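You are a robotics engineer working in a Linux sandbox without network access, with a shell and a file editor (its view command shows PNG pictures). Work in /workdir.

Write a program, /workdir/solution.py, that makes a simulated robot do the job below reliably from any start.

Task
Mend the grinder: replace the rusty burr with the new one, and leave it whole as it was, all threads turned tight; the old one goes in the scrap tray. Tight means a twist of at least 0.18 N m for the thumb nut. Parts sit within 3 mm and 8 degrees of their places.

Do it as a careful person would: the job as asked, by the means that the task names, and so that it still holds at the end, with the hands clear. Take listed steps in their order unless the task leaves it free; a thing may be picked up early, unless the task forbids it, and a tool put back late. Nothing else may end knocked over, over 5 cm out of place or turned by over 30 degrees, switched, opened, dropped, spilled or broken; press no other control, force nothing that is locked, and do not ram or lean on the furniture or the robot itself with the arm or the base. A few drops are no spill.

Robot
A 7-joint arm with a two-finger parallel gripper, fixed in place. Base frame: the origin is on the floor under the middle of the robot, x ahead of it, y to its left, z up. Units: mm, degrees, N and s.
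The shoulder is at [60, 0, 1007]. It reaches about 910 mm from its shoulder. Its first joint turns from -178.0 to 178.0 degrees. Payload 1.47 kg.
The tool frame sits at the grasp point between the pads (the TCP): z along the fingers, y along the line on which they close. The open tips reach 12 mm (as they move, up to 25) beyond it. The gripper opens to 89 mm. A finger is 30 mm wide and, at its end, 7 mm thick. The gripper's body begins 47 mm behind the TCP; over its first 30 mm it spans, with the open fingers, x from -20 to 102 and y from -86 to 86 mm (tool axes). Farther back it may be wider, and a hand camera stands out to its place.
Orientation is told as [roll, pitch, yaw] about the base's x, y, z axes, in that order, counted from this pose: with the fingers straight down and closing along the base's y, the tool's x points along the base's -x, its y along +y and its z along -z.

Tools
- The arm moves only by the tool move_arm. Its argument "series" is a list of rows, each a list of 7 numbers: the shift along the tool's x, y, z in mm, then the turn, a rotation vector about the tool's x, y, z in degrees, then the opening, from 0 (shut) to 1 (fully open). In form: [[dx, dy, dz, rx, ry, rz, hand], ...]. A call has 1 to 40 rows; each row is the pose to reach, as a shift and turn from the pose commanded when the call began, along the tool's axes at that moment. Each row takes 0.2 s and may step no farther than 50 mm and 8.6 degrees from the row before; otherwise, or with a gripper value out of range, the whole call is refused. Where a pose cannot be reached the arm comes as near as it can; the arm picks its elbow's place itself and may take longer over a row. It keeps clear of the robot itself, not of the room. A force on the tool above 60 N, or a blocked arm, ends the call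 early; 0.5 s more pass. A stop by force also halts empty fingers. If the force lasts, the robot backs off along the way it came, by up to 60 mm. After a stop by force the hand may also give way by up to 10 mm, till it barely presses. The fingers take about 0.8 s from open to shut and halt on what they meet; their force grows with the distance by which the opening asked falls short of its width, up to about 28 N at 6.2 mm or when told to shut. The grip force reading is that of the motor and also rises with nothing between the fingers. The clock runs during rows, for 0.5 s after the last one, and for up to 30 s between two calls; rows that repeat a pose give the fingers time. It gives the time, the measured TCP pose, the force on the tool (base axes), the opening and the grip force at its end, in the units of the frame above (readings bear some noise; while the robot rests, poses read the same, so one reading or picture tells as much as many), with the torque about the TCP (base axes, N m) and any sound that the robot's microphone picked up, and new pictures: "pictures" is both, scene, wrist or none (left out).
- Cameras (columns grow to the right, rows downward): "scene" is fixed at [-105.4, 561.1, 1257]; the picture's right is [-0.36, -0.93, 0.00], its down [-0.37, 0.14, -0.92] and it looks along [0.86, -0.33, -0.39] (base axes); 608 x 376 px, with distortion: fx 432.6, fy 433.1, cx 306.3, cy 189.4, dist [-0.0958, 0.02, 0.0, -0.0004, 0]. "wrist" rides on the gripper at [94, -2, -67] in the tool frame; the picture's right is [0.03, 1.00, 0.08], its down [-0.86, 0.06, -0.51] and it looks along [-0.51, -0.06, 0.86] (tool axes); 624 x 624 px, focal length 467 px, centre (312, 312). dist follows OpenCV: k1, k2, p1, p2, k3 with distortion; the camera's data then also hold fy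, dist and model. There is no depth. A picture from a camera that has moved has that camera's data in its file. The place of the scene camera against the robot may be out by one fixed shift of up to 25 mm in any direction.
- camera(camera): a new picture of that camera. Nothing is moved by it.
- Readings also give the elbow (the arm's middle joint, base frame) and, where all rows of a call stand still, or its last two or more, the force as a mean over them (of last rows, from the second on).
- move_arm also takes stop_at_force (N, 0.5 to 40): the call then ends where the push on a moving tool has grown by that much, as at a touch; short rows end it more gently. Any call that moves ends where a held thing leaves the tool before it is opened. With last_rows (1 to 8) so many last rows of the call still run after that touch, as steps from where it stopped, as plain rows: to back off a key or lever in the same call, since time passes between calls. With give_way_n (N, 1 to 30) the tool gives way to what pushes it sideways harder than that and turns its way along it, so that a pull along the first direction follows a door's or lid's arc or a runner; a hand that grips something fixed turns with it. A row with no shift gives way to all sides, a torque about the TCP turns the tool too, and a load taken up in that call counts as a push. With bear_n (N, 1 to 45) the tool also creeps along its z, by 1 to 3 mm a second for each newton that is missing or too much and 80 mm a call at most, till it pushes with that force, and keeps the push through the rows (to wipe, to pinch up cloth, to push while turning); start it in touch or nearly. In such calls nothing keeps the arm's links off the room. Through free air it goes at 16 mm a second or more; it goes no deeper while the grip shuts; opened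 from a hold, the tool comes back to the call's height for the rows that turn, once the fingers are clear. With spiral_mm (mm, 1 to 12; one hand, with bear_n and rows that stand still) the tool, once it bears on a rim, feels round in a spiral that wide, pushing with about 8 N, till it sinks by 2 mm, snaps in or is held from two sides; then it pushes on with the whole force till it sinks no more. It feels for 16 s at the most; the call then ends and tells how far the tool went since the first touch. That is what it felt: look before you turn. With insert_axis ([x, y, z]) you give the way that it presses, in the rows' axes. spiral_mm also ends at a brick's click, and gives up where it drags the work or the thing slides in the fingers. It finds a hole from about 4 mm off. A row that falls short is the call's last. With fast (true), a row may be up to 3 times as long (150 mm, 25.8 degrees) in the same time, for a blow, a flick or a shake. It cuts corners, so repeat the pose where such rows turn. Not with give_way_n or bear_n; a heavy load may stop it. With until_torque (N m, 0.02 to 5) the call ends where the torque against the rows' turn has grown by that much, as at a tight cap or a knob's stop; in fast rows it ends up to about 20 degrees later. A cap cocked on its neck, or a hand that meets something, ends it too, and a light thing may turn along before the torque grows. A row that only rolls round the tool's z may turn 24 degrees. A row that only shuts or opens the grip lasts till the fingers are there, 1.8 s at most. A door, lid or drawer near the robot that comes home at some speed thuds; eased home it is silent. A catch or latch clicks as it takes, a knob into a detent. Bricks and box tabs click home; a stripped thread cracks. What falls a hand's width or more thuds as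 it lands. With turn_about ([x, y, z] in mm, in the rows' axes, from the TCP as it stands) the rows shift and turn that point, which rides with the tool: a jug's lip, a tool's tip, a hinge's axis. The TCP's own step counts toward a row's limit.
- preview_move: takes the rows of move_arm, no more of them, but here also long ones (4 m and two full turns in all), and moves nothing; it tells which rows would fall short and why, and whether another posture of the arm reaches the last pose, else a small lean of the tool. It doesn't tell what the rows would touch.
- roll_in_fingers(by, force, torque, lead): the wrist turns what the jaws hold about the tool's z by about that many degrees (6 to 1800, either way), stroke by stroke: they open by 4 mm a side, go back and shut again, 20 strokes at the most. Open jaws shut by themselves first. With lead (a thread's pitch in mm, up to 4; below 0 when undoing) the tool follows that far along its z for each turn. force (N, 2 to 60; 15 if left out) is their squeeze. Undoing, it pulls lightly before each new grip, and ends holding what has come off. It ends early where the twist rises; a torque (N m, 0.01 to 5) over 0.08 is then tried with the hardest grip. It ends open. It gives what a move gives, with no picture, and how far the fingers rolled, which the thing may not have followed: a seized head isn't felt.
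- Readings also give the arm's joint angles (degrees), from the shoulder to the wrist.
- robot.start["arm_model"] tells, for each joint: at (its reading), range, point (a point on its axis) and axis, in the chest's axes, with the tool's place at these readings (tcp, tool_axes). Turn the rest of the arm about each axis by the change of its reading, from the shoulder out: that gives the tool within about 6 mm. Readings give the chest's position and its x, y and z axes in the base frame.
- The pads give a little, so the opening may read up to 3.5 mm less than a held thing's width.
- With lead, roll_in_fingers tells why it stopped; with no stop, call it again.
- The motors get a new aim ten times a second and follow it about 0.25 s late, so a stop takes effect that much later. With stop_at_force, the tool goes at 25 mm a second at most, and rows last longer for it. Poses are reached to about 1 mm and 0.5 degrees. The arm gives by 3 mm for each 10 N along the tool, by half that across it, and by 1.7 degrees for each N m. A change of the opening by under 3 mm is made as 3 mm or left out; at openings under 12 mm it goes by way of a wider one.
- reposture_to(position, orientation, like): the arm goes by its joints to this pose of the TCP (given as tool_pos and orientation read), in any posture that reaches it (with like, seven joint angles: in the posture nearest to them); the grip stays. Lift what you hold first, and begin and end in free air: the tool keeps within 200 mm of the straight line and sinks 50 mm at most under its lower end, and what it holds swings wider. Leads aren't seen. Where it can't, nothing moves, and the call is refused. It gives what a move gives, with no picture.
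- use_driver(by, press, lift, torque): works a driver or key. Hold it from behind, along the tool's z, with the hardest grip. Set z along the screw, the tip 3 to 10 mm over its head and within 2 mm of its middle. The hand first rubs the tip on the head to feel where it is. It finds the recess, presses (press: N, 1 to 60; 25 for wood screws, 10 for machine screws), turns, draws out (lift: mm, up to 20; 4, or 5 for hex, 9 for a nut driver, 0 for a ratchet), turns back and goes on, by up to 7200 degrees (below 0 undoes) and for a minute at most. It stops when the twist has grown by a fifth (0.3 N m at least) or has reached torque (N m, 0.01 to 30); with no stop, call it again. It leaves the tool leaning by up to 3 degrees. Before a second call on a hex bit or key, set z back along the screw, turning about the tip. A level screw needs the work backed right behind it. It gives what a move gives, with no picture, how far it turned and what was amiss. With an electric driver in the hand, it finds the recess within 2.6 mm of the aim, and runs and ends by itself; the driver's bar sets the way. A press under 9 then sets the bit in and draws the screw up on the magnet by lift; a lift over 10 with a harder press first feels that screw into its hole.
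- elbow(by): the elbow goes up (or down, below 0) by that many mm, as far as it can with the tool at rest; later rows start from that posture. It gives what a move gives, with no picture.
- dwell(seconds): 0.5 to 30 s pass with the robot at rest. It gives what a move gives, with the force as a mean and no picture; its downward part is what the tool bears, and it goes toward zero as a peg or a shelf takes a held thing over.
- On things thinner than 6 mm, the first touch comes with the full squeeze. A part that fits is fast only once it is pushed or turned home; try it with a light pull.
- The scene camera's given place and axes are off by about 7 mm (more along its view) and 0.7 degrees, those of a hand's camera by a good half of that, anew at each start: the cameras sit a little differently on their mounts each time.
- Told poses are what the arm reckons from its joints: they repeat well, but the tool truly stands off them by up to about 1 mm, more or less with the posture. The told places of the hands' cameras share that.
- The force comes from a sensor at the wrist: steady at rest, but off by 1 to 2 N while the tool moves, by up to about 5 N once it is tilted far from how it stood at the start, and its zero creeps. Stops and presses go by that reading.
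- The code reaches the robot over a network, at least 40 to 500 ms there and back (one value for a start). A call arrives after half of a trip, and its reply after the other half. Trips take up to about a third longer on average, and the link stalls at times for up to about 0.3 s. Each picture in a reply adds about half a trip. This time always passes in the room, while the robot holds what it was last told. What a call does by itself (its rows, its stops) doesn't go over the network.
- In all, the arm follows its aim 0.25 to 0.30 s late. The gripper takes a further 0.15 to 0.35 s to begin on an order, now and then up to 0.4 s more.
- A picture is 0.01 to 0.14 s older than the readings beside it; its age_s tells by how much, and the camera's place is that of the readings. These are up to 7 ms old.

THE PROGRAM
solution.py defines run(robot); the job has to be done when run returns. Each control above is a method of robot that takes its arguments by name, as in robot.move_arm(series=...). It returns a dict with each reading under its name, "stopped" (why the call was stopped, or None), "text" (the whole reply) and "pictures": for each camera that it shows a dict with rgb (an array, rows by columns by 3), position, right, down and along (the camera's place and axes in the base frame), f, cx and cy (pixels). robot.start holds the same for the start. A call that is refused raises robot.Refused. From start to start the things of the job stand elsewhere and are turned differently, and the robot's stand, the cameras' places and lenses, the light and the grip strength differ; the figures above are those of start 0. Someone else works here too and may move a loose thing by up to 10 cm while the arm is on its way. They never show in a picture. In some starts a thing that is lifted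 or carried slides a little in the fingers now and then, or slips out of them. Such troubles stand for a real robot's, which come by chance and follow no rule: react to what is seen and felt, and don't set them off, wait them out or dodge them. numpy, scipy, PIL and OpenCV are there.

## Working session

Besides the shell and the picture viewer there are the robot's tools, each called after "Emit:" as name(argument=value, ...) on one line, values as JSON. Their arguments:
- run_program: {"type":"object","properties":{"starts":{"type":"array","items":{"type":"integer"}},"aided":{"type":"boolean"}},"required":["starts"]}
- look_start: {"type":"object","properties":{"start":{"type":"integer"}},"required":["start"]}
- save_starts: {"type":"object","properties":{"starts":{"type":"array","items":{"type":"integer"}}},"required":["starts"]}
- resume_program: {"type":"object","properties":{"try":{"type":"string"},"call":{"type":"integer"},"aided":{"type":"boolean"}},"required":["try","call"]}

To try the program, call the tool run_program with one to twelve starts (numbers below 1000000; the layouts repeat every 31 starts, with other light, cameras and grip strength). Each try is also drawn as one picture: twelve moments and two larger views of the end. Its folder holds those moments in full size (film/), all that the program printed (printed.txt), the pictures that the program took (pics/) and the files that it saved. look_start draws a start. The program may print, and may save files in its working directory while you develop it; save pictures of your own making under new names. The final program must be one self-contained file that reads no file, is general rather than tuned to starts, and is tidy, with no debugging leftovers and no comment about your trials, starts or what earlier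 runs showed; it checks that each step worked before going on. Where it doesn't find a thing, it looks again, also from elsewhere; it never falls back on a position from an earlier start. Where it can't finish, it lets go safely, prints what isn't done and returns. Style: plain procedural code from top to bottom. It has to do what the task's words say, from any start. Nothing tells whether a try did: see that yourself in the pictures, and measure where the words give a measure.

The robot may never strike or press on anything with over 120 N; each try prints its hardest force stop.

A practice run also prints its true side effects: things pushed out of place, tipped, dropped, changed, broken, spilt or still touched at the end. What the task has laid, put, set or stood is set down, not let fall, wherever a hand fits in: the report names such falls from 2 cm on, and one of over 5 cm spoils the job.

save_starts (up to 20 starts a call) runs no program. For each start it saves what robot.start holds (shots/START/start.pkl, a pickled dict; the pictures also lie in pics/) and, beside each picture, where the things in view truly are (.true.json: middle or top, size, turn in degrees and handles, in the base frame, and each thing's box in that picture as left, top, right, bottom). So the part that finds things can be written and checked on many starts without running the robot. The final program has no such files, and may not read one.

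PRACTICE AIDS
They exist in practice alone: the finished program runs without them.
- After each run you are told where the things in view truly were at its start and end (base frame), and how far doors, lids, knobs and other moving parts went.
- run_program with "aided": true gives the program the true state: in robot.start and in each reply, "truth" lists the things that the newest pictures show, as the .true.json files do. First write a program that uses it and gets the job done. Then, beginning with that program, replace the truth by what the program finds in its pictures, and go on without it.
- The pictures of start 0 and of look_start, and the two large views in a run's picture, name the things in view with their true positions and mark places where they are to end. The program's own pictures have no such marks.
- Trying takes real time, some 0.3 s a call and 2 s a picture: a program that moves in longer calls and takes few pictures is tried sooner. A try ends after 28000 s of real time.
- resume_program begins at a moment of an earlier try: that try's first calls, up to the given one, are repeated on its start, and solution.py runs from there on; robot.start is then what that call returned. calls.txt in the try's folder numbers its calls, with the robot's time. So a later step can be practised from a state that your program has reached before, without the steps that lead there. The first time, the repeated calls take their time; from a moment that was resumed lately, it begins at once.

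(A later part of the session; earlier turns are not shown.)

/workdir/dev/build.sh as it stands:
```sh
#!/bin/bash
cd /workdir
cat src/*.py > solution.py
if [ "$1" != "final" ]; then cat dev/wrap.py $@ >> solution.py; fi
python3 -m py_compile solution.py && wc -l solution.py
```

```bash
cd /workdir && cat src/f_handle.py
```

```text
# ---------------------------------------------------------------- taking and putting

# For each part: its width where it is gripped, the height of the pads' lowest corner, and the tool's tilts.
# A burr can only be held by its foot, and the tool leans so that the shaft passes in front of the hand.
GRIPS = {"thumb nut": (26, 3.5, (0, 10, 20)), "crank": (20, 1.8, (0, 5, -5)), "hopper": (21, 54, (0, 5, 10, 15)),
         "rusty burr": (37, 0.0, (45,)), "new burr": (37, 0.0, (45,))}
# Where each part is gripped when it lies tipped over, and its width there.
SIDES = {"thumb nut": ((0, 0, 11), 26), "crank": ((86, 0, 31), 25), "hopper": ((0, 0, 62), 22),
         "rusty burr": ((0, 0, 6), 37), "new burr": ((0, 0, 6), 37)}
# The height above its seat from which a part is guided by the shaft, so that it may be pushed home.
GUIDED = {"new burr": 55, "hopper": 14, "crank": 7, "thumb nut": 0}
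# The height above its seat at which a part may be let go: the nut rests on the top of its thread.
SEATED = {"new burr": 3.5, "hopper": 3.5, "crank": 3.5, "thumb nut": 10}


def lodged(name):
    """Whether this is the nut, fallen into the hopper's funnel."""
    return name == "thumb nut" and not on_shaft(poses[name]) and apart(frame(middle_of(name)), poses["hopper"]) < 32


def tipped(name):
    return tilt_of(poses[name]) > 20 or lodged(name)


def width_of(name):
    return (SIDES[name][1] if tipped(name) else GRIPS[name][0]) * state["scale"]


def grip_on(name, yaw, tilt):
    """The tool's pose in the frame of an upright part."""
    width, height, _ = GRIPS[name]
    side = -1 if tilt >= 0 else 1
    past_axis = np.interp(abs(tilt), [8, 15, 30, 45], [15, 7.5, 3.5, 3])
    corner = frame((side * past_axis, 0, height * state["scale"]), turn((0, -tilt, 0)) @ np.diag([1.0, -1.0, -1.0]))
    return upright((0, 0, 0), yaw) @ corner @ frame((-side * 15, 0, -fingertip(width * state["scale"])))


def awkwardness(tool, name, rise):
    """A cost of working at this tool pose and rising from it: for reach, twist, a straight wrist and obstacles."""
    twist = twist_of(tool)
    forearm = 0.6 * heading(bearing(tool[:3, 3] - SHOULDER)) - 0.8 * UP
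    bend = np.degrees(np.arccos(min(tool[:3, 2] @ forearm, 1)))
    stack = [other for other in poses if apart(poses[other], tool @ frame((0, 0, 22))) < 34 or other == name]
    return (5 * max(stretch(shifted(tool, UP * rise)) + 3 - ARM_SPAN, 0) + 0.3 * max(330 - stretch(tool), 0)
            + abs(twist - state["favoured twist"]) / 20 + 20 * max(abs(twist) - 160, 0) + 2 * max(33 - bend, 0)
            + 10 * min(want_of_room(tool, hand_points(GRIPS[name][0] + 10), relief(6, stack)), 30))


def wanted_yaw(name):
    return bearing(poses["grinder"][:3, 0]) + state["yaws"][name]


def levelled(pose):
    return frame(pose[:3, 3], turn(-swing(pose[:3, 2])) @ pose[:3, :3])


def way_off(name):
    """How far a part has to rise from its seat to be clear of the shaft."""
    return (SHAFT_TOP - SEATS[name]) * state["scale"] + 7


def side_grip(name):
    """The handiest tool pose for taking a tipped part, with the fingers closing along the axis that it fell about.

    Where there is no room for that, the nut may be taken any way round.
    """
    place, choices = apply(poses[name], np.array(SIDES[name][0]) * state["scale"]), []
    top = bearing(poses[name][:3, 2]) - bearing(place - SHOULDER) if tilt_of(poses[name]) < 160 else 0
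    for skew in range(-75, 91, 15) if name == "thumb nut" else (0,):
        for twist, lean, cost in ((0, -20, 0), (0, -10, 10), (0, 0, 30), (0, 25, 70),
                                  (180, 58, 5), (180, 48, 20), (180, 0, 50), (180, -15, 70)):
            tool = hand_at(place, top + twist + skew) @ frame(axes=turn((0, lean, 0))) @ frame((3, 0, -20))
            choices.append((cost + 1.5 * abs(skew) + awkwardness(tool, name, 0), tool))
    return min(choices, key=lambda choice: choice[0])[1]


def funnel_grip(name):
    """The handiest tool pose for taking a part out of the hopper by the fingers' corners, between bridge and rim."""
    place, across = middle_of(name), bearing(poses["hopper"][:3, 1])
    yaw = across + 0.3 * wrap(bearing(place - poses["hopper"][:3, 3]) - across, 180) + state["favoured twist"] / 6
    return min((frame(place - UP * 8) @ grip_on(name, yaw + flip, tilt) for flip in (0, 180) for tilt in (35, -30)),
               key=lambda tool: awkwardness(tool, name, 40))


def choose_grip(name, destination):
    """The handiest tool pose for taking a part to its destination."""
    if tipped(name):
        return funnel_grip(name) if lodged(name) else side_grip(name)
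    pose, choices = levelled(poses[name]), []
    if on_shaft(pose):
        pose[:2, 3] = poses["grinder"][:2, 3]
    outward = bearing(pose[:3, 3] - SHOULDER) - bearing(pose[:3, 0])
    tilts = (0,) if name == "thumb nut" and on_shaft(pose) else GRIPS[name][2]
    for yaw in (0, 180) if name == "crank" else outward + np.arange(-150, 151, 15):
        for tilt in tilts:
            grip = grip_on(name, yaw, tilt)
            cost = awkwardness(pose @ grip, name, way_off(name) if on_shaft(pose) else 0)
            cost += 2 * abs(tilt - tilts[0]) + 30 * (name == "crank" and yaw == 180)
            if destination == "shaft" and name in state["yaws"]:
                cost += awkwardness(seat_of(name, wanted_yaw(name)) @ grip, name, way_off(name))
            choices.append((cost, pose @ grip))
    return min(choices, key=lambda choice: choice[0])[1]


def covers():
    """The parts on the shaft that may hide a fallen part, or keep the hand from it."""
    return [name for name in stacked() if name in ("hopper", "crank")]


def hemmed_in(name, tool, opening):
    """Whether the parts on the shaft are in the way of this grip."""
    rest = [other for other in poses if other not in covers() or other == "hopper" and lodged(name)]
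    points = hand_points(opening)
    return want_of_room(tool, points, relief(3, rest)) > want_of_room(tool, points, relief(3, poses))


def reach_for(robot, name, destination):
    """Bring the open fingers round a part."""
    if not any(inspect(robot, name, twist_of(choose_grip(name, destination))) for _ in range(3)):
        raise Setback(f"the {name} can't be made out")
    loose = not on_shaft(poses[name])
    if loose and name not in YAW_STEPS:
        check_lie(robot, name)
    tool = choose_grip(name, destination)
    opening = width_of(name) + (7 if lodged(name) else 10 + 4 * tipped(name))
    if loose and hemmed_in(name, tool, opening):
        raise Stuck(f"the hand has no room at the {name}")
    state["opening"] = opening
    travel(robot, cleared(tool, opening), 0.6)
    set_opening(robot, opening)
    if feel(robot, shifted(tool, UP * 4), 4):
        raise Setback(f"the fingers met something above the {name}")
    to_floor = GRIPS[name][1] == 0 or lodged(name)
    feel(robot, shifted(tool, UP * -3 * to_floor), 3, 1.2)
    if state["tool"][2, 3] > tool[2, 3] + 2.5:
        raise Setback(f"the fingers don't get down beside the {name}")


def grasp(robot, name):
    """Shut the fingers on a part, and measure how it sits in them."""
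    set_opening(robot, 0)
    if not -7 < state["width"] - width_of(name) < 4:
        raise Setback(f"the fingers missed the {name}")
    pose, drooping = poses[name], name == "crank" and on_shaft(poses[name])
    if drooping:
        # Without the nut the crank hangs askew, and would jam on the shaft's square.
        move(robot, turned_about(state["tool"], apply(pose, (0, 0, 5)), -6 * pose[:3, 1]), 1)
        pose = levelled(pose)
    if not tipped(name):
        across = state["tool"][:3, 1]
        pose = shifted(pose, across * ((state["tool"][:3, 3] - pose[:3, 3]) @ across))
        seen, quality = fit(name, pose, [take_view(robot)], (0.4, 0.4, 2, 3 * drooping, 3 * drooping, 5))
        pose = seen if quality >= SURE[name] else pose
    state.update(held=name, hold=np.linalg.inv(state["tool"]) @ pose)


def roll(robot, angle, step=24.0, **options):
    """Turn the upright tool about its own axis, anticlockwise as seen from above; return why it stopped early."""
    angles = np.linspace(0, -angle, max(int(np.ceil(abs(angle) / step)), 1) + 1)[1:]
    return send_rows(robot, [[0, 0, 0, 0, 0, part] for part in angles], **options)["stopped"]


def regrip_nut(robot, twist):
    """Let go of the nut, wind the wrist to this twist, and grip again on the shaft's axis."""
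    set_opening(robot, GRIPS["thumb nut"][0] * state["scale"] + 10)
    move(robot, shifted(state["tool"], UP * 2), 1.5)
    if roll(robot, twist - twist_of(state["tool"]), until_torque=0.1):
        raise Setback("the open fingers met something beside the thumb nut")
    view = take_view(robot)
    if not track("grinder", view) and not (spot("grinder", view) and apart(poses["grinder"], state["tool"]) < 5):
        raise Setback("the grinder has shifted")
    track("thumb nut", view, 2)
    place = np.append(poses["grinder"][:2, 3], (poses["thumb nut"] @ grip_on("thumb nut", 0, 0))[2, 3])
    move(robot, hand_at(place, twist), 0.5)
    set_opening(robot, 0)
    if abs(state["width"] - GRIPS["thumb nut"][0] * state["scale"]) > 4:
        raise Setback("the fingers missed the thumb nut")


def bear_down(robot, force):
    """Push on what is gripped, or ease off, till the tool bears down with about this force."""
    for _ in range(5):
        missing = force - state["reply"]["contact_force"][2]
        if abs(missing) < 1 + 0.15 * force:
            return
        send(robot, [shifted(state["tool"], -UP * missing * share) for share in (0.2, 0.4)])


def turn_nut(robot, angle, step, force, **options):
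    """Turn the gripped nut while bearing down on it, and ease off again; return why the turn stopped early."""
    bear_down(robot, force)
    stopped = roll(robot, angle, step, **options)
    bear_down(robot, 0)
    return stopped


def unscrew(robot):
    """Undo the nut stroke by stroke till a light pull lifts it. The grinder is held down while it breaks loose."""
    regrip_nut(robot, 0)
    turn_nut(robot, 25, 4, 12)
    for _ in range(18):
        regrip_nut(robot, -STROKE / 2)
        hold = np.linalg.inv(state["tool"]) @ poses["thumb nut"]
        roll(robot, STROKE)
        free = not feel(robot, shifted(state["tool"], UP * 5), 4, 0.8)
        poses["thumb nut"] = state["tool"] @ hold
        if free:
            state.update(held="thumb nut", hold=hold)
            return
    raise Setback("the thumb nut does not come off")


def take(robot, name, destination):
    """Grip a part and lift it clear, the nut by way of its thread."""
    reach_for(robot, name, destination)
    threaded = on_shaft(poses[name])
    if name == "thumb nut" and threaded:
        unscrew(robot)
    else:
        grasp(robot, name)
    rise = way_off(name) - gap_under(name) if threaded else 12
    if feel(robot, shifted(state["tool"], UP * rise), 12 if name == "hopper" else 8):
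        raise Setback(f"the {name} catches on its way up")


def holding_at(pose):
    """The tool pose that has the held part at this pose."""
    return pose @ np.linalg.inv(state["hold"])


def handy_pose(place, rise):
    """An upright pose of the held part at a place, turned as suits the arm best there and so much higher."""
    outward = bearing(place - SHOULDER) - bearing(np.linalg.inv(state["hold"])[:3, 0])
    choices = [upright(place, outward + twist) for twist in range(-150, 151, 15)]
    return min(choices, key=lambda pose: awkwardness(holding_at(pose), state["held"], rise)
               + swept(state["tool"], holding_at(pose)) / 12)


def check_hold(view):
    """See whether the held part has plainly slid in the fingers, and if so, how."""
    name = state["held"]
    _, as_before = fit(name, poses[name], [view], (0.2, 0.2, 0.5, 0, 0, 1), reaches=(4, 3))
    pose, quality = max((fit(name, shifted(poses[name], -UP * drop), [view], (0.5, 0.5, 4, tilt, tilt, 4),
                             reaches=(20, 8, 3)) for tilt in (0, 5) for drop in (0, 6)),
                        key=lambda found: found[1] - 0.03 * tilt_of(np.linalg.inv(poses[name]) @ found[0]) ** 0.7)
    if quality > max(SURE[name], as_before + 0.25):
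        poses[name], state["hold"] = pose, np.linalg.inv(state["tool"]) @ pose


def let_go(robot):
    """Open the fingers a little, rise clear of all things and open them fully."""
    state["held"] = None
    set_opening(robot, max(state["width"] + 9, state["opening"], 30))
    glide(robot, cleared(shifted(state["tool"], UP * 10), state["width"]), 20)
    state["opening"] = FULL_OPENING


def parking_place(name):
    """A roomy place on the bench, near the grinder and well within reach. The larger parts get the first choice."""
    room = CELL * ndimage.distance_transform_edt(state["bare"] & (relief(15) < state["bench"]))
    cost = np.interp(np.linalg.norm(CELLS - SHOULDER[:2], axis=2), [300, 430, 600, 690, 780], [100, 0, 0, 14, 100])
    cost += np.interp(np.linalg.norm(CELLS - poses["grinder"][:2, 3], axis=2), [145, 155, 1155], [100, 0, 80])
    for part in covers() + [name]:
        score = np.minimum(room, 100 if part in ("hopper", "crank") else 90) - cost
        place = CELLS[np.unravel_index(np.argmax(score), score.shape)]
        room = np.minimum(room, np.linalg.norm(CELLS - place, axis=2) - 60)
    return np.append(place, state["bench"])


def set_down(robot, place):
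    """Stand the held part on the bench or in the tray, with its middle at this place."""
    name, pose = state["held"], handy_pose(place, 32)
    if name == "crank":
        pose = pose @ frame((-42, 0, 0))
    travel(robot, holding_at(shifted(pose, UP * 32)))
    check_hold(take_view(robot))
    if feel(robot, holding_at(shifted(pose, UP * 10)), 4):
        state["bare"] &= np.linalg.norm(CELLS - place[:2], axis=2) > 40
        raise Setback(f"something is in the way of the {name}")
    feel(robot, holding_at(shifted(pose, UP * -12)), 3.5, 1.5)
    let_go(robot)
    poses[name] = pose


def stand_up(robot):
    """Turn the tipped part in the fingers as near to upright as the hand allows, and put it on the bench."""
    name, top = state["held"], state["hold"][:3, 2]
    place = parking_place(name) + UP * 65
    tool = hand_at(place) @ frame(axes=turn((0, np.clip(bearing((-top[2], top[0])), -22, 62), 0)))
    corners = np.vstack(corners_of(name, tool @ state["hold"]))
    tool = shifted(tool, place - (corners.min(0) + corners.max(0)) / 2)
    move(robot, shifted(state["tool"], UP * 40))
    travel(robot, tool)
    feel(robot, shifted(tool, UP * -65), 2.5, 2)
    let_go(robot)


def stir(robot):
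    """Rub the held part lightly round on the edge that it has met, so that it slips over it."""
    radii = np.interp(range(22), [2, 8, 18, 21], [0, 0.9, 1.3, 0])
    path = [shifted(state["tool"], radius * heading(50 * k) - UP * min(0.7 * k, 2)) for k, radius in enumerate(radii)]
    send(robot, path, stop_at_force=10)


def lower_on_shaft(robot, seat):
    """Lower the held part to its seat, feeling round wherever it stops short; tell whether it got there."""
    name = state["held"]
    height, lowest, middle, pokes = way_off(name) - 2, np.inf, np.zeros(3), 0
    while pokes < 14:
        aim = middle + 0.75 * np.sqrt(pokes) * heading(137.5 * pokes)
        move(robot, holding_at(shifted(seat, aim + UP * height)), 0.35)
        feel(robot, holding_at(shifted(seat, aim - UP * 5)), 3.5, 2)
        if gap_under(name) > SEATED[name]:
            stir(robot)
            guided = gap_under(name) < GUIDED[name] * state["scale"]
            feel(robot, holding_at(shifted(seat, aim - UP * 3)), 9 if guided else 3.5, 2)
        gap = gap_under(name)
        if gap <= SEATED[name]:
            return True
        if gap < lowest - 4:
            lowest, middle, pokes = gap, aim, 0
        height, pokes = gap + 2, pokes + 1
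        move(robot, shifted(state["tool"], UP * 2), 1)
    return False


def thread_on(robot):
    """Bring the held part over the shaft, lower it and let go of it."""
    name = state["held"]
    for _ in range(3):
        seat = (seat_of(name, wanted_yaw(name)) if name in state["yaws"]
                else handy_pose(seat_of(name, 0)[:3, 3], way_off(name) + 6))
        travel(robot, holding_at(shifted(seat, UP * (way_off(name) + 6))))
        view = take_view(robot)
        if track("grinder", view):
            break
        search(robot, "grinder")
    else:
        raise Setback("the grinder can't be made out")
    check_hold(view)
    seat = seat_of(name, wanted_yaw(name) if name in state["yaws"] else bearing(seat[:3, 0]))
    if not lower_on_shaft(robot, seat):
        raise Setback(f"the {name} does not go down the shaft")
    gap = gap_under(name)
    let_go(robot)
    poses[name] = shifted(seat, UP * gap * (name == "thumb nut"))


def is_at(name, destination):
    pose = poses[name]
    if destination == "shaft":
        turned = abs(wrap(bearing(pose[:3, 0]) - wanted_yaw(name))) if name in state["yaws"] else 0
        return on_shaft(pose) and gap_under(name) < SEATED[name] + 1 and turned < 7
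    floor = floor_at(name, middle_of(name)) - state["bench"]
    if destination == "tray":
        return 0 < floor < 10
    return floor == 0 and (name != "thumb nut" or apart(pose, poses["grinder"]) > 135)


def free_the_hand(robot):
    """Set down whatever is held, and draw back. What sticks on the shaft is left there."""
    if state["held"]:
        if not feel(robot, cleared(shifted(state["tool"], UP * 2), state["width"]), 8):
            if state["hold"][2, 2] > -0.5 or state["hold"][0, 2] < -0.35:
                stand_up(robot)
            else:
                set_down(robot, parking_place(state["held"]))
            return
        feel(robot, shifted(state["tool"], UP * -100), 4, 2)
    let_go(robot)


def put(robot, destination):
    """Put the held part at its destination."""
    if destination == "shaft":
        thread_on(robot)
    elif destination == "tray":
        inspect(robot, "tray")
        set_down(robot, poses["tray"][:3, 3] + UP * TRAY_FLOOR)
    else:
        set_down(robot, parking_place(state["held"]))


def transfer(robot, name, destination):
    """Bring a part to the bench, the tray, the shaft or a new place on the open bench, and see that it is there."""
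    for attempt, twist in enumerate((0, 0, 0, 50, -50, 90, -90, 30, -30, 0)):
        state["favoured twist"] = twist
        try:
            if attempt:
                free_the_hand(robot)
                search(robot, name)
            if destination == "open bench" or not is_at(name, destination):
                take(robot, name, destination)
                if tipped(name):
                    stand_up(robot)
                    continue
                put(robot, destination)
            if destination == "tray":
                inspect(robot, "tray")
            inspect(robot, name, twist_of(state["tool"]), 5)
            if is_at(name, destination):
                return
        except Setback as trouble:
            print(f"Trying again: {trouble}.")
    raise Stuck(f"the {name} could not be brought to the {destination}")


def work_off(robot, steps):
    """Do a list of transfers, striking each off it. To get at a fallen part, what covers it is taken off again."""
    for _ in range(len(steps) + 20):
        name, destination = steps[0]
        try:
            transfer(robot, name, destination)
            steps.pop(0)
        except Stuck as trouble:
            if state["held"] or name in stacked() or not covers():
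                raise
            top = covers()[-1]
            print(f"Taking the {top} off first: {trouble}.")
            steps[:0] = [(top, "bench"), (name, "open bench")] + [(top, "shaft")] * ((top, "shaft") not in steps)
            free_the_hand(robot)
        if not steps:
            return
    raise Stuck("the job does not get on")


def run_down(robot):
    """Turn the nut down its thread till it meets the crank. Where it binds sooner, it is backed off."""
    for _ in range(24):
        regrip_nut(robot, STROKE / 2)
        high = gap_under("thumb nut") > 3.3
        if turn_nut(robot, -STROKE, 20 if high else 8, 3, until_torque=0.1):
            if not high:
                return
            for _ in range(2):
                regrip_nut(robot, -STROKE / 2)
                roll(robot, STROKE, 12)
    raise Setback("the thumb nut does not run down its thread")


def pull_tight(robot):
    """Turn the seated nut on, by the same two faces, till it bears a tight twist; return that twist."""
    yaw = bearing(poses["grinder"][:3, 0])
    for torque in np.repeat(TIGHT, 4):
        regrip_nut(robot, wrap(twist_of(state["tool"]), 180))
        dragged = abs(wrap(bearing(poses["grinder"][:3, 0]) - yaw))
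        if dragged > 15:
            raise Stuck("the grinder turns along with the thumb nut")
        if "torque" in str(turn_nut(robot, -14, 1, min(9 + 2 * dragged, 25), until_torque=float(torque))):
            return torque
    raise Setback("the thumb nut does not get tight")


def tighten(robot):
    for _ in range(4):
        try:
            reach_for(robot, "thumb nut", "shaft")
            run_down(robot)
            torque = pull_tight(robot)
            let_go(robot)
            print(f"The thumb nut is tightened to {torque} N m.")
            return
        except Setback as trouble:
            print(f"Trying again: {trouble}.")
            free_the_hand(robot)
            work_off(robot, [("thumb nut", "shaft")])
    raise Stuck("the thumb nut could not be tightened")


# ---------------------------------------------------------------- the job

STEPS = [("thumb nut", "bench"), ("crank", "bench"), ("hopper", "bench"), ("rusty burr", "tray"),
         ("new burr", "shaft"), ("hopper", "shaft"), ("crank", "shaft"), ("thumb nut", "shaft")]


def begin(robot):
    """Take in the first readings and look round."""
    poses.clear()
    state.clear()
    state.update({"grey": np.full(3, 100.0), "mount": np.eye(4), "scale": 1.0, "calibrated": False, "held": None,
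                  "paper": np.float32(0), "yaws": {}, "opening": FULL_OPENING, "cramped": False, "favoured twist": 0})
    note(robot.start)
    picture = robot.start["pictures"]["wrist"]
    eye = frame(picture["position"], np.column_stack([picture["right"], picture["down"], picture["along"]]))
    state.update(bracket=np.linalg.inv(state["tool"]) @ eye, bench=state["tool"][2, 3] - 400)
    for _ in range(3):
        try:
            survey(robot)
            return
        except Setback as trouble:
            print(f"Trying again: {trouble}.")
    raise Stuck("the bench could not be surveyed")


def last_look(robot):
    """Look at the rebuilt grinder, if need be from several sides; return the parts not seen in their places."""
    amiss = []
    for name in ("hopper", "crank", "thumb nut"):
        for twist in (0, 90, -90):
            poses[name] = seat_of(name, wanted_yaw(name) if name in state["yaws"] else 0)
            if inspect(robot, name, twist) and is_at(name, "shaft") and gap_under(name) < 3:
                break
        else:
            amiss.append(name)
    return amiss


def withdraw(robot):
    """Empty the hand, if need be right where it is, and take it clear of the bench."""
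    try:
        free_the_hand(robot)
    except Setback:
        if state["held"]:
            feel(robot, shifted(state["tool"], UP * -450), 3)
        let_go(robot)
    straighten(robot)


def run(robot):
    steps, undone = list(STEPS), ["tighten the thumb nut", "last look"]
    try:
        begin(robot)
        work_off(robot, steps)
        tighten(robot)
        undone.pop(0)
        undone = [f"{name} into its place" for name in last_look(robot)]
    except (Setback, Stuck) as trouble:
        print(f"Giving up: {trouble}.")
    try:
        withdraw(robot)
    except Setback as trouble:
        undone.append(f"hand clear ({trouble})")
    undone[:0] = [f"{name} to the {destination}" for name, destination in steps]
    print(f"Not done: {', '.join(undone)}." if undone else "The grinder is mended.")
```

```bash
cd /workdir && cat src/d_move.py && cat src/b_shapes.py
```

```text
# ---------------------------------------------------------------- moving the arm

def hand_at(place, twist=0.0, lean=(0, 0, 0)):
    """A tool pose. With no twist and no lean the fingers point down and the camera is on the far side."""
    yaw = bearing(place - SHOULDER) + twist
    return frame(place, turn(lean) @ turn(UP * yaw) @ np.diag([1.0, -1.0, -1.0]))


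def twist_of(tool):
    ahead = turn(-swing(-tool[:3, 2])) @ tool[:3, 0]
    return wrap(bearing(ahead) - bearing(tool[:3, 3] - SHOULDER))


def stretch(tool):
    """How far the wrist is from the shoulder."""
    wrist = tool[:3, 3] - WRIST_BEHIND * tool[:3, 2] - SHOULDER
    along = wrist @ tool[:3, 2]
    return float(np.hypot(along, np.sqrt(wrist @ wrist - along ** 2) - WRIST_ASIDE))


def within_reach(tool):
    """Lean the tool about its tips as far as the arm needs to get there."""
    pivot, axis = apply(tool, (0, 0, 22)), heading(bearing(tool[:3, 3] - SHOULDER) - 90)
    for _ in range(100):
        if stretch(tool) <= ARM_SPAN:
            break
        tool = turned_about(tool, pivot, 0.4 * axis)
    return tool


def note(reply):
    """Keep the readings of a reply, and notice when the held part is gone."""
    axes = Rotation.from_euler("xyz", reply["orientation"], degrees=True).as_matrix() @ np.diag([-1.0, 1.0, -1.0])
    state.update(tool=frame(reply["tool_pos"], axes), width=reply["gripper_width"], reply=reply)
    name = state["held"]
    if name:
        poses[name] = state["tool"] @ state["hold"]
        if "left the tool" in str(reply["stopped"]) or state["width"] < 4:
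            state["held"] = None
            raise Setback(f"the {name} slipped out of the fingers")
    return reply


def send_rows(robot, rows, **options):
    series = [[*map(float, row), state["opening"] / FULL_OPENING] for row in rows]
    try:
        return note(robot.move_arm(series=series, **options))
    except robot.Refused as refusal:
        raise Setback(f"a move was refused: {refusal}") from refusal


def send(robot, path, **options):
    steps = [np.linalg.inv(state["tool"]) @ pose for pose in path]
    return send_rows(robot, [[*step[:3, 3], *turn_vector(step[:3, :3])] for step in steps], **options)


def set_opening(robot, opening):
    state["opening"] = float(min(opening, FULL_OPENING))
    send(robot, [state["tool"]] * 2)


def swept(start, target):
    """How far the tool turns about the upright on its course from one pose to another."""
    round_the_base = wrap(bearing(target[:3, 3] - SHOULDER) - bearing(start[:3, 3] - SHOULDER))
    return abs(twist_of(target) - twist_of(start) + round_the_base)


def course(start, target, pace):
    """Tool poses from start to target, a row apart, that never twist through the wrist's dead angle."""
    ends = [np.concatenate([tool[:3, 3], [twist_of(tool)], swing(-tool[:3, 2])]) for tool in (start, target)]
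    change = ends[1] - ends[0]
    angle = np.hypot(swept(start, target), np.linalg.norm(change[4:]))
    count = int(np.ceil(1.35 * max(np.linalg.norm(change[:3]) / pace, angle / 8)))
    while True:
        shares = np.linspace(0, 1, max(count, 1) + 1)[1:]
        shares -= 0.055 * np.sin(2 * np.pi * shares)
        path = [within_reach(hand_at(row[:3], row[3], row[4:])) for row in ends[0] + shares[:, None] * change]
        steps = [np.linalg.inv(a) @ b for a, b in zip([start] + path, path)]
        if all(np.linalg.norm(step[:3, 3]) < 49 and np.linalg.norm(turn_vector(step[:3, :3])) < 8.4 for step in steps):
            return path
        if count > 200:
            raise Setback("there is no smooth way to a pose")
        count += 2


def glide(robot, target, pace, **options):
    """Go straight for a pose, in as many calls as it takes; return why the arm stopped early, if it did."""
    for _ in range(8):
        path = course(state["tool"], target, pace)
        turns = [np.linalg.norm(turn_vector(state["tool"][:3, :3].T @ pose[:3, :3])) for pose in path]
        count = next((k for k, angle in enumerate(turns) if k == 40 or angle > 160), len(path))
        stopped = send(robot, path[:count], **options)["stopped"]
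        if stopped or count == len(path):
            return stopped
    return "the arm does not get on"


def unwind(robot, target):
    """Go to a pose by the joints, into the plain posture with the elbow up; tell whether that was possible."""
    angles = Rotation.from_matrix(target[:3, :3] @ np.diag([-1.0, 1.0, -1.0])).as_euler("xyz", degrees=True)
    like = [bearing(target[:3, 3] - SHOULDER), 10, 0, 80, 0, 70, -twist_of(target)]
    try:
        note(robot.reposture_to(position=target[:3, 3].tolist(), orientation=angles.tolist(), like=like))
    except robot.Refused:
        return False
    return True


def miss(target):
    """How far the tips are from where this pose wants them, with a degree counted as a millimetre."""
    step = np.linalg.inv(state["tool"]) @ within_reach(target)
    return max(np.linalg.norm(apply(step, (0, 0, 25)) - (0, 0, 25)), np.linalg.norm(turn_vector(step[:3, :3])))


def move(robot, target, within=2.5):
    """Move through free air and check the arrival."""
    for _ in range(3):
        if miss(target) <= within:
            return
        stopped = glide(robot, target, 32 if state["held"] else 45)
        if stopped:
            raise Setback(f"the arm was stopped: {stopped}")
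    if miss(target) > 6:
        state["cramped"] = True
        raise Setback("the arm fell short of a pose")


def feel(robot, target, force, pace=4.0):
    """Creep toward a pose; tell whether the tool met this force on the way."""
    return bool(glide(robot, target, pace, stop_at_force=force))


def cells_of(points):
    return np.clip(np.round((points[:, :2] - CELLS[0, 0]) / CELL), 0, len(CELLS) - 1).astype(np.int32)


def relief(margin, without=()):
    """A map of the height that clears all things on the bench by this margin."""
    pieces = [corners for name, pose in poses.items() if name != state["held"] and name not in without
              for corners in corners_of(name, pose)]
    heights = np.zeros(CELLS.shape[:2], np.float32)
    for corners in sorted(pieces, key=lambda corners: corners[:, 2].max()):
        cv2.fillConvexPoly(heights, cv2.convexHull(cells_of(corners)[:, ::-1].copy()), corners[:, 2].max())
    disc = cv2.getStructuringElement(cv2.MORPH_ELLIPSE, (2 * round(margin / CELL) + 1,) * 2)
    return cv2.dilate(np.maximum(heights, state["paper"]), disc) + margin


def hand_points(width):
    """Points all over the wrist, the hand and what it holds, in the tool's frame."""
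    pieces = finger_pieces(width) + [box((70, 122), (-45, 45), (-48, -100))]
    points = [a + share * (b - a) for corners in pieces for k, a in enumerate(corners) for b in corners[k:]
              for share in (0.33, 0.67)]
    wrist = lathe((42, -75), *[(58, -z) for z in range(100, 300, 30)])[::3]
    held = corners_of(state["held"], state["hold"]) if state["held"] else []
    return np.vstack([points, wrist, *[corners[::3] for corners in held]])


def forearm_points(tool):
    """Points under the wrist's joint and the forearm, with room to spare for the elbow's freedom."""
    wrist, along = apply(tool, (0, 0, -WRIST_BEHIND)), tool[:3, 2]
    way = 0.7 * (heading(bearing(wrist - SHOULDER)) - UP)
    aside = way - along * (way @ along)
    joint = wrist - WRIST_ASIDE * aside / max(np.linalg.norm(aside), 0.3)
    disc = np.mgrid[-1:1:15j, -1:1:15j].reshape(2, -1).T
    bowl = np.c_[disc, -np.sqrt(np.abs(1 - (disc ** 2).sum(1)))][(disc ** 2).sum(1) < 1] * (115, 115, 80)
    return np.vstack([joint + bowl, joint - 120 * way + 0.8 * bowl])


def want_of_room(tool, points, heights):
    """How far the tool, with these points on it, would have to rise for all of the arm to be above a relief."""
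    points = np.vstack([apply(tool, points), forearm_points(tool)])
    return max(float(np.max(heights[tuple(cells_of(points).T)] - points[:, 2])), 0.0)


def cleared(tool, width, margin=12):
    """This tool pose, raised till the hand and what it holds clear all things by a margin."""
    return shifted(tool, UP * want_of_room(tool, hand_points(width), relief(margin)))


def straighten(robot):
    """Rise well clear of all things and take the plain posture there."""
    place = np.append(state["tool"][:2, 3], max(state["tool"][2, 3], state["bench"] + 340))
    glide(robot, frame(place, state["tool"][:3, :3]), 32)
    reach = np.linalg.norm((place - SHOULDER)[:2])
    unwind(robot, hand_at(place + (np.clip(reach, 450, 590) - reach) * heading(bearing(place - SHOULDER))))
    state["cramped"] = False


def travel(robot, target, within=2.5):
    """Move to a pose, over whatever stands in the way. A held part is carried low wherever there is room."""
    joints = state["reply"]["joint angles"]
    askew = abs(joints[2]) > 70 and not state["held"]
    if state["cramped"] or askew or joints[5] < 8 and target[:3, 2] @ state["tool"][:3, 2] < 0.97:
        straighten(robot)
    start, points, heights = state["tool"], hand_points(state["width"]), relief(12)
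    path = course(start, target, 15)
    wants = [want_of_room(pose, points, heights) for pose in path]
    if max(wants) > 0 and (apart(start, target) > 8 or abs(twist_of(start) - twist_of(target)) > 8):
        top = max(pose[2, 3] + want for pose, want in zip(path, wants) if want > 0)
        ends = [start, target]
        if state["held"]:
            low, wide = min(start[2, 3], target[2, 3]) + 10, relief(45)
            level = [start] + [shifted(pose, UP * (low - pose[2, 3])) for pose in path[:-1]] + [target]
            near = [k for k, pose in enumerate(level) if want_of_room(pose, points, wide) > 0] or [0]
            ends = [level[max(near[0] - 1, 0)], level[min(near[-1] + 1, len(path))]]
        for pose in (ends[0], *(shifted(end, UP * max(top - end[2, 3], 0.0)) for end in ends), ends[1]):
            move(robot, pose, 5)
    move(robot, target, within)


def raised(shape, height):
    return [(corners + UP * height, cue, hides) for corners, cue, hides in shape]


# A shape is a list of convex pieces from the bottom up: (corners, the cue that marks its edge, whether it hides).
CRANK_ARM = [(9, 0.2, 3.7), (29.7, 8.6, 3.7), (53.1, -7.1, 3.7), (63.4, -6.8, 3.7), (80, 0, 3.7)]
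SHAPES = {
    "grinder": [(box((-67, 67), (-67, 67), (0, 10)), None, True),
                (box((-61.3, 61.3), (-61.3, 61.3), (75, 78)), "dark", True)]
    + [(lathe((3, 78), (2.2, 80), (0.5, 81), x=x, y=y), "brass", True) for x in (-51, 51) for y in (-51, 51)]
    + [(lathe((4.6, 80), (4.6, 156), (2.6, SHAFT_TOP)), None, True)],
    "shaft": [(lathe((4.6, 106), (4.6, 156), (2.6, SHAFT_TOP)), None, True)],
    "rusty burr": [(lathe((18.8, 0), (18.9, 9), (11.3, 26)), "rust", True)],
    "new burr": [(lathe((18.8, 0), (18.5, 9), (11.3, 26)), "any", True), (lathe((5.5, 0)), "dark", False),
                 (lathe((5.6, 26)), "any", False), (lathe((11.3, 26)), "any", False)],
    "hopper": [(lathe((25, 0), (25, 23)), "green", True), (lathe((25, 23), (47.8, 51.7)), "green", True),
               (lathe((42.9, 52.3)), "shade", False), (box((-41.3, 41.3), (-4, 4), (47.5, 52)), "not green", True),
               (lathe((11, 45), (11, 66)), "not green", True)],
    "crank": [(rod(a, b, 3.6), "dark", True) for a, b in zip(CRANK_ARM, CRANK_ARM[1:])]
    + [(rod(joint, joint, 3.8), None, True) for joint in CRANK_ARM[1:-1]]
    + [(lathe((11.1, 0), (11.1, 10)), "dark", True), (lathe((9.9, 0), (9.9, 10), x=85.8), "dark", True),
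       (lathe((8.9, 10), (11.9, 23), (12.8, 35.7), (6.7, 42.7), x=85.8), "red", True)],
    "thumb nut": [(lathe((9.2, 0), (9.2, 5.6)), "brass", True),
                  (lathe((13.2, 5.6), (13.2, 17.1), (8.3, 20.3)), "brass", True),
                  (lathe((8.3, 20.3), (4.6, 25.8)), "brass", True), (lathe((3.2, -0.1)), "shade", False)],
    "tray": [(box((-61, 61), (-48, 48), (0, 24)), None, True)],
}
SHAPES["grinder with hopper"] = SHAPES["grinder"][:-1] + raised(SHAPES["hopper"][:3], 80)
SEATS = {"rusty burr": 80.0, "new burr": 80.0, "hopper": 80.0, "crank": 146.0, "thumb nut": 156.0}
# The patch of colour by which a thing is spotted: its middle on the thing, and its least and greatest size.
PATCHES = {"grinder": ((51, 51, 80), 4, 13), "rusty burr": ((0, 0, 9), 25, 55), "new burr": ((0, 0, 9), 28, 62),
           "hopper": ((0, 0, 45), 75, 120), "crank": ((86, 0, 28), 18, 45), "thumb nut": ((0, 0, 12), 18, 38)}
YAW_STEPS = {"grinder": 15, "crank": 15, "hopper": 24}
# The turns by which a part may lie tipped over.
TIPPED = {"rusty burr": [(0, 114, 0), (0, 180, 0)], "new burr": [(0, 114, 0), (0, 180, 0)], "hopper": [(0, 67, 0)],
          "crank": [(86, 0, 0), (-86, 0, 0)], "thumb nut": [(0, tilt, 0) for tilt in (53, 90, 135, 180)]}
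# The share of its outline that has to show for a thing to count as seen.
SURE = {"grinder": 0.5, "rusty burr": 0.55, "new burr": 0.35, "hopper": 0.45, "crank": 0.4, "thumb nut": 0.5}
```

```bash
cd /workdir && cat dev/wrap.py dev/resume.py dev/ed.py dev/c; ls runs | tail -20
```

```text
# ======== dev logging ========
import pickle as _pk, time as _tm, traceback as _tb
np.set_printoptions(precision=1,suppress=True,linewidth=200)
_L=open('log.txt','w'); _D={'fits':[],'views':[],'snaps':[]}; _C={'q':0,'n':0,'truth':{},'depth':0}
def _log(*a): print('%3d %5.0f'%(_C['n'],state.get('reply',{}).get('clock',0)),'  '*_C['depth'],*a,file=_L); _L.flush()
def _p(p): return '(%.1f %.1f %.1f y%.1f t%.1f)'%(*p[:3,3],bearing(p[:3,0]),tilt_of(p))
class _Robot:
    def __init__(s,r): s._r=r; s.start=r.start; s.Refused=r.Refused
    def __getattr__(s,n):
        f=getattr(s._r,n)
        def g(**k):
            try: r=f(**k)
            except s.Refused as e:
                _C['n']+=1; _log('REFUSED',n,e); raise
            _C['n']+=1
            for t in r.get('truth') or []: _C['truth'][t['name']]=dict(t,n=_C['n'])
            if 'tool_pos' in r:
                print('%3d %5.0f'%(_C['n'],r['clock']),n,len(k.get('series',[])),{a:b for a,b in k.items() if a!='series'},r['tool_pos'],r['orientation'],'F',r['contact_force'],'T',r['ft_torque'],'w',r['gripper_width'],'J',[round(x) for x in r['joint angles']],r['stopped'] or '',file=_M); _M.flush()
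            if n=='roll_in_fingers': _log('roll',k,r['stopped'],r['tool_pos'],r['orientation'],[l for l in r['text'].split('\n') if l.split(':')[0] not in ('clock','tool_pos','orientation','joint angles','elbow','chest position','chest axes','grasp_force',"joints allow a turn about the tool's z of")])
            elif 'sound' in r.get('text',''): _log('sound',[l for l in r['text'].split('\n') if 'sound' in l])
            return r
        return g
_M=open('moves.txt','w')
def _truth(name):
    t=_C['truth'].get({'grinder':'coffee grinder','tray':'scrap tray'}.get(name,name))
    return '' if not t or t['n']<_C['n']-1 else 'TRUE %s z%s y%s t%s'%(t['centre'][:2],t['foot_top_z'][0],t['yaw'],t['tilt'])
def _wrap(fn,post=None,pre=False):
    f=globals()[fn]
    def g(*a,**k):
        args=[x for x in a if isinstance(x,str)]
        if pre: _log('>',fn,*args); _C['depth']+=1
        try: r=f(*a,**k)
        except Setback as e:
            if pre: _log('SETBACK',e)
            raise
        finally:
            if pre: _C['depth']-=1
        if post: post(a,r)
        return r
    globals()[fn]=g
def _snap(a,r): _D['snaps'].append((_C['n'],[x for x in a if isinstance(x,str)],_pk.dumps(({k:v for k,v in state.items() if k!='reply'},poses))))
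def _view(a,r):
    r['id']=len(_D['views']); _D['views'].append((_C['n'],{k:v for k,v in a[0].items() if k!='rgb'},a[1],a[2],state['grey'].copy()))
def _fit(a,r): _C['q']=r[1]; _D['fits'].append((_C['n'],a[0],a[1],[v['id'] for v in a[2]],r[0],r[1],state['mount'],state['scale'],a[4] if len(a)>4 else None))
def _hold():
    h=state['hold']; return 'hold %s %s'%(h[:3,3],turn_vector(h[:3,:3]@turn(-UP*(bearing(h[0,:3])*-1))@np.diag([1.,-1,-1])))
_wrap('make_view',_view); _wrap('fit',_fit)
_wrap('track',lambda a,r:_log('track',a[0],r,'q%.2f'%_C['q'],_p(poses[a[0]]),_truth(a[0])))
_wrap('spot',lambda a,r:_log('spot',a[0],r,_p(poses[a[0]]) if r else '',_truth(a[0])))
_wrap('calibrate',lambda a,r:_log('calibrate',r is not None,'s%.3f'%state['scale'],state['mount'][:3,3],turn_vector(state['mount'][:3,:3]),{k:_p(v) for k,v in poses.items()},_truth('thumb nut'),_truth('grinder')))
_wrap('grasp',lambda a,r:_log('grasp',a[1],'w',state['width'],'q%.2f'%_C['q'],_hold(),_truth(a[1])))
_wrap('check_hold',lambda a,r:_log('check_hold','q%.2f'%_C['q'],_hold(),_p(poses[state['held']]),_truth(state['held'])))
_wrap('check_lie',lambda a,r:_log('check_lie',a[1],_p(poses[a[1]]),'top %.0f'%bearing(poses[a[1]][:3,2]),'up %.2f tipped %.2f'%tuple(max([f[5] for f in _D['fits'] if f[0]==_C['n'] and (tilt_of(f[4])>20)==t] or [0]) for t in (0,1)),_truth(a[1])))
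_wrap('feel',lambda a,r:_log('feel',r,'tool-target',state['tool'][:3,3]-a[1][:3,3],'F',state['reply']['contact_force']))
for _n in ('stand_up','last_look','search','thread_on','set_down','free_the_hand','tighten'): _wrap(_n,None,True)
for _n in ('transfer','survey'): _wrap(_n,_snap,True)
_run=run
def _resume(robot):
    import base64,zlib
    _,SCENE,n,k,blob=min(RESUME,key=lambda r:np.linalg.norm(np.array(r[0])-robot.start['tool_pos'])); st,ps=_pk.loads(zlib.decompress(base64.b64decode(blob))); state.update({'cramped':False,'favoured twist':0}); state.update(st); poses.update(ps); _C['n']=n
    robot.start['pictures']['scene']={'position':SCENE}
    note(robot.start); _D['snaps']=[None]*(k+1)
    if 'experiment' in globals() and not experiment(robot): return
    try:
        work_off(robot,STEPS[k:])
        tighten(robot); print(last_look(robot)); withdraw(robot)
    except (Setback,Stuck) as e: print('Giving up',e); withdraw(robot)
def run(robot):
    try: (_resume if 'RESUME' in globals() else _run)(_Robot(robot))
    except Exception: print(_tb.format_exc()[-900:])
    finally: _pk.dump(_D,open('dev.pkl','wb')); _log('END',{k:_p(v) for k,v in poses.items()})
import sys,pickle,base64,zlib,json,glob,os
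exec(open('/workdir/dev/off.py').read())
R=[];X=[]
for a in sys.argv[1:]:
    if ':' not in a: X.append(a); continue
    t,k=a.split(':'); k=int(k); d='/workdir/runs/'+t; reset(); D=load_run(d)
    n,args,blob=D['snaps'][k]
    st,ps=pickle.loads(blob)
    if st['bare'].shape!=CELLS.shape[:2]:
        rechart(D); st.update(bare=state['bare'],paper=state['paper']); blob=pickle.dumps((st,ps))
    pos=json.load(open(sorted(glob.glob('/workdir/runs/*_'+t.split('_')[1]+'/pics/000_scene.json'))[0]))['position']
    R.append((pickle.loads(blob)[0]['tool'][:3,3].tolist(),pos,n,k,base64.b64encode(zlib.compress(blob))))
    print(t,'resume at call',n,'after',args)
open('/tmp/res.py','w').write('RESUME=%r\n'%R); os.system('/workdir/dev/build.sh /tmp/res.py '+' '.join(X))
import glob
def sub(old,new,count=1):
    hits=[p for p in glob.glob('/workdir/src/*.py') if old in open(p).read()]
    assert len(hits)==1,(hits,old[:60])
    s=open(hits[0]).read(); assert s.count(old)==count,(s.count(old),old[:60])
    open(hits[0],'w').write(s.replace(old,new))
def fn(name,new):
    """replace a whole top-level function"""
    hits=[p for p in glob.glob('/workdir/src/*.py') if f'def {name}(' in open(p).read()]
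    assert len(hits)==1,(hits,name)
    s=open(hits[0]).read(); a=s.index(f'def {name}('); b=s.find('\n\n\n',a); b=len(s) if b<0 else b+3
    open(hits[0],'w').write(s[:a]+(new.strip('\n')+('\n\n\n' if name!='run' else '\n') if new else '')+s[b:])
#!/bin/bash
sed 's/move_arm //; s/{}//; s/stop_at_force/sf/; s/, /,/g; s/{.position.*like.: \[[^]]*\]}//; s/{.pictures.: .wrist.}/pic/' | cut -c1-${1:-150}
029_start28
030_start3
031_start29
032_start30
033_start3
034_start29
035_start30
036_start31
036_start32
036_start33
036_start34
036_start35
036_start36
036_start37
036_start38
036_start39
036_start40
036_start41
036_start42
037_start34
```

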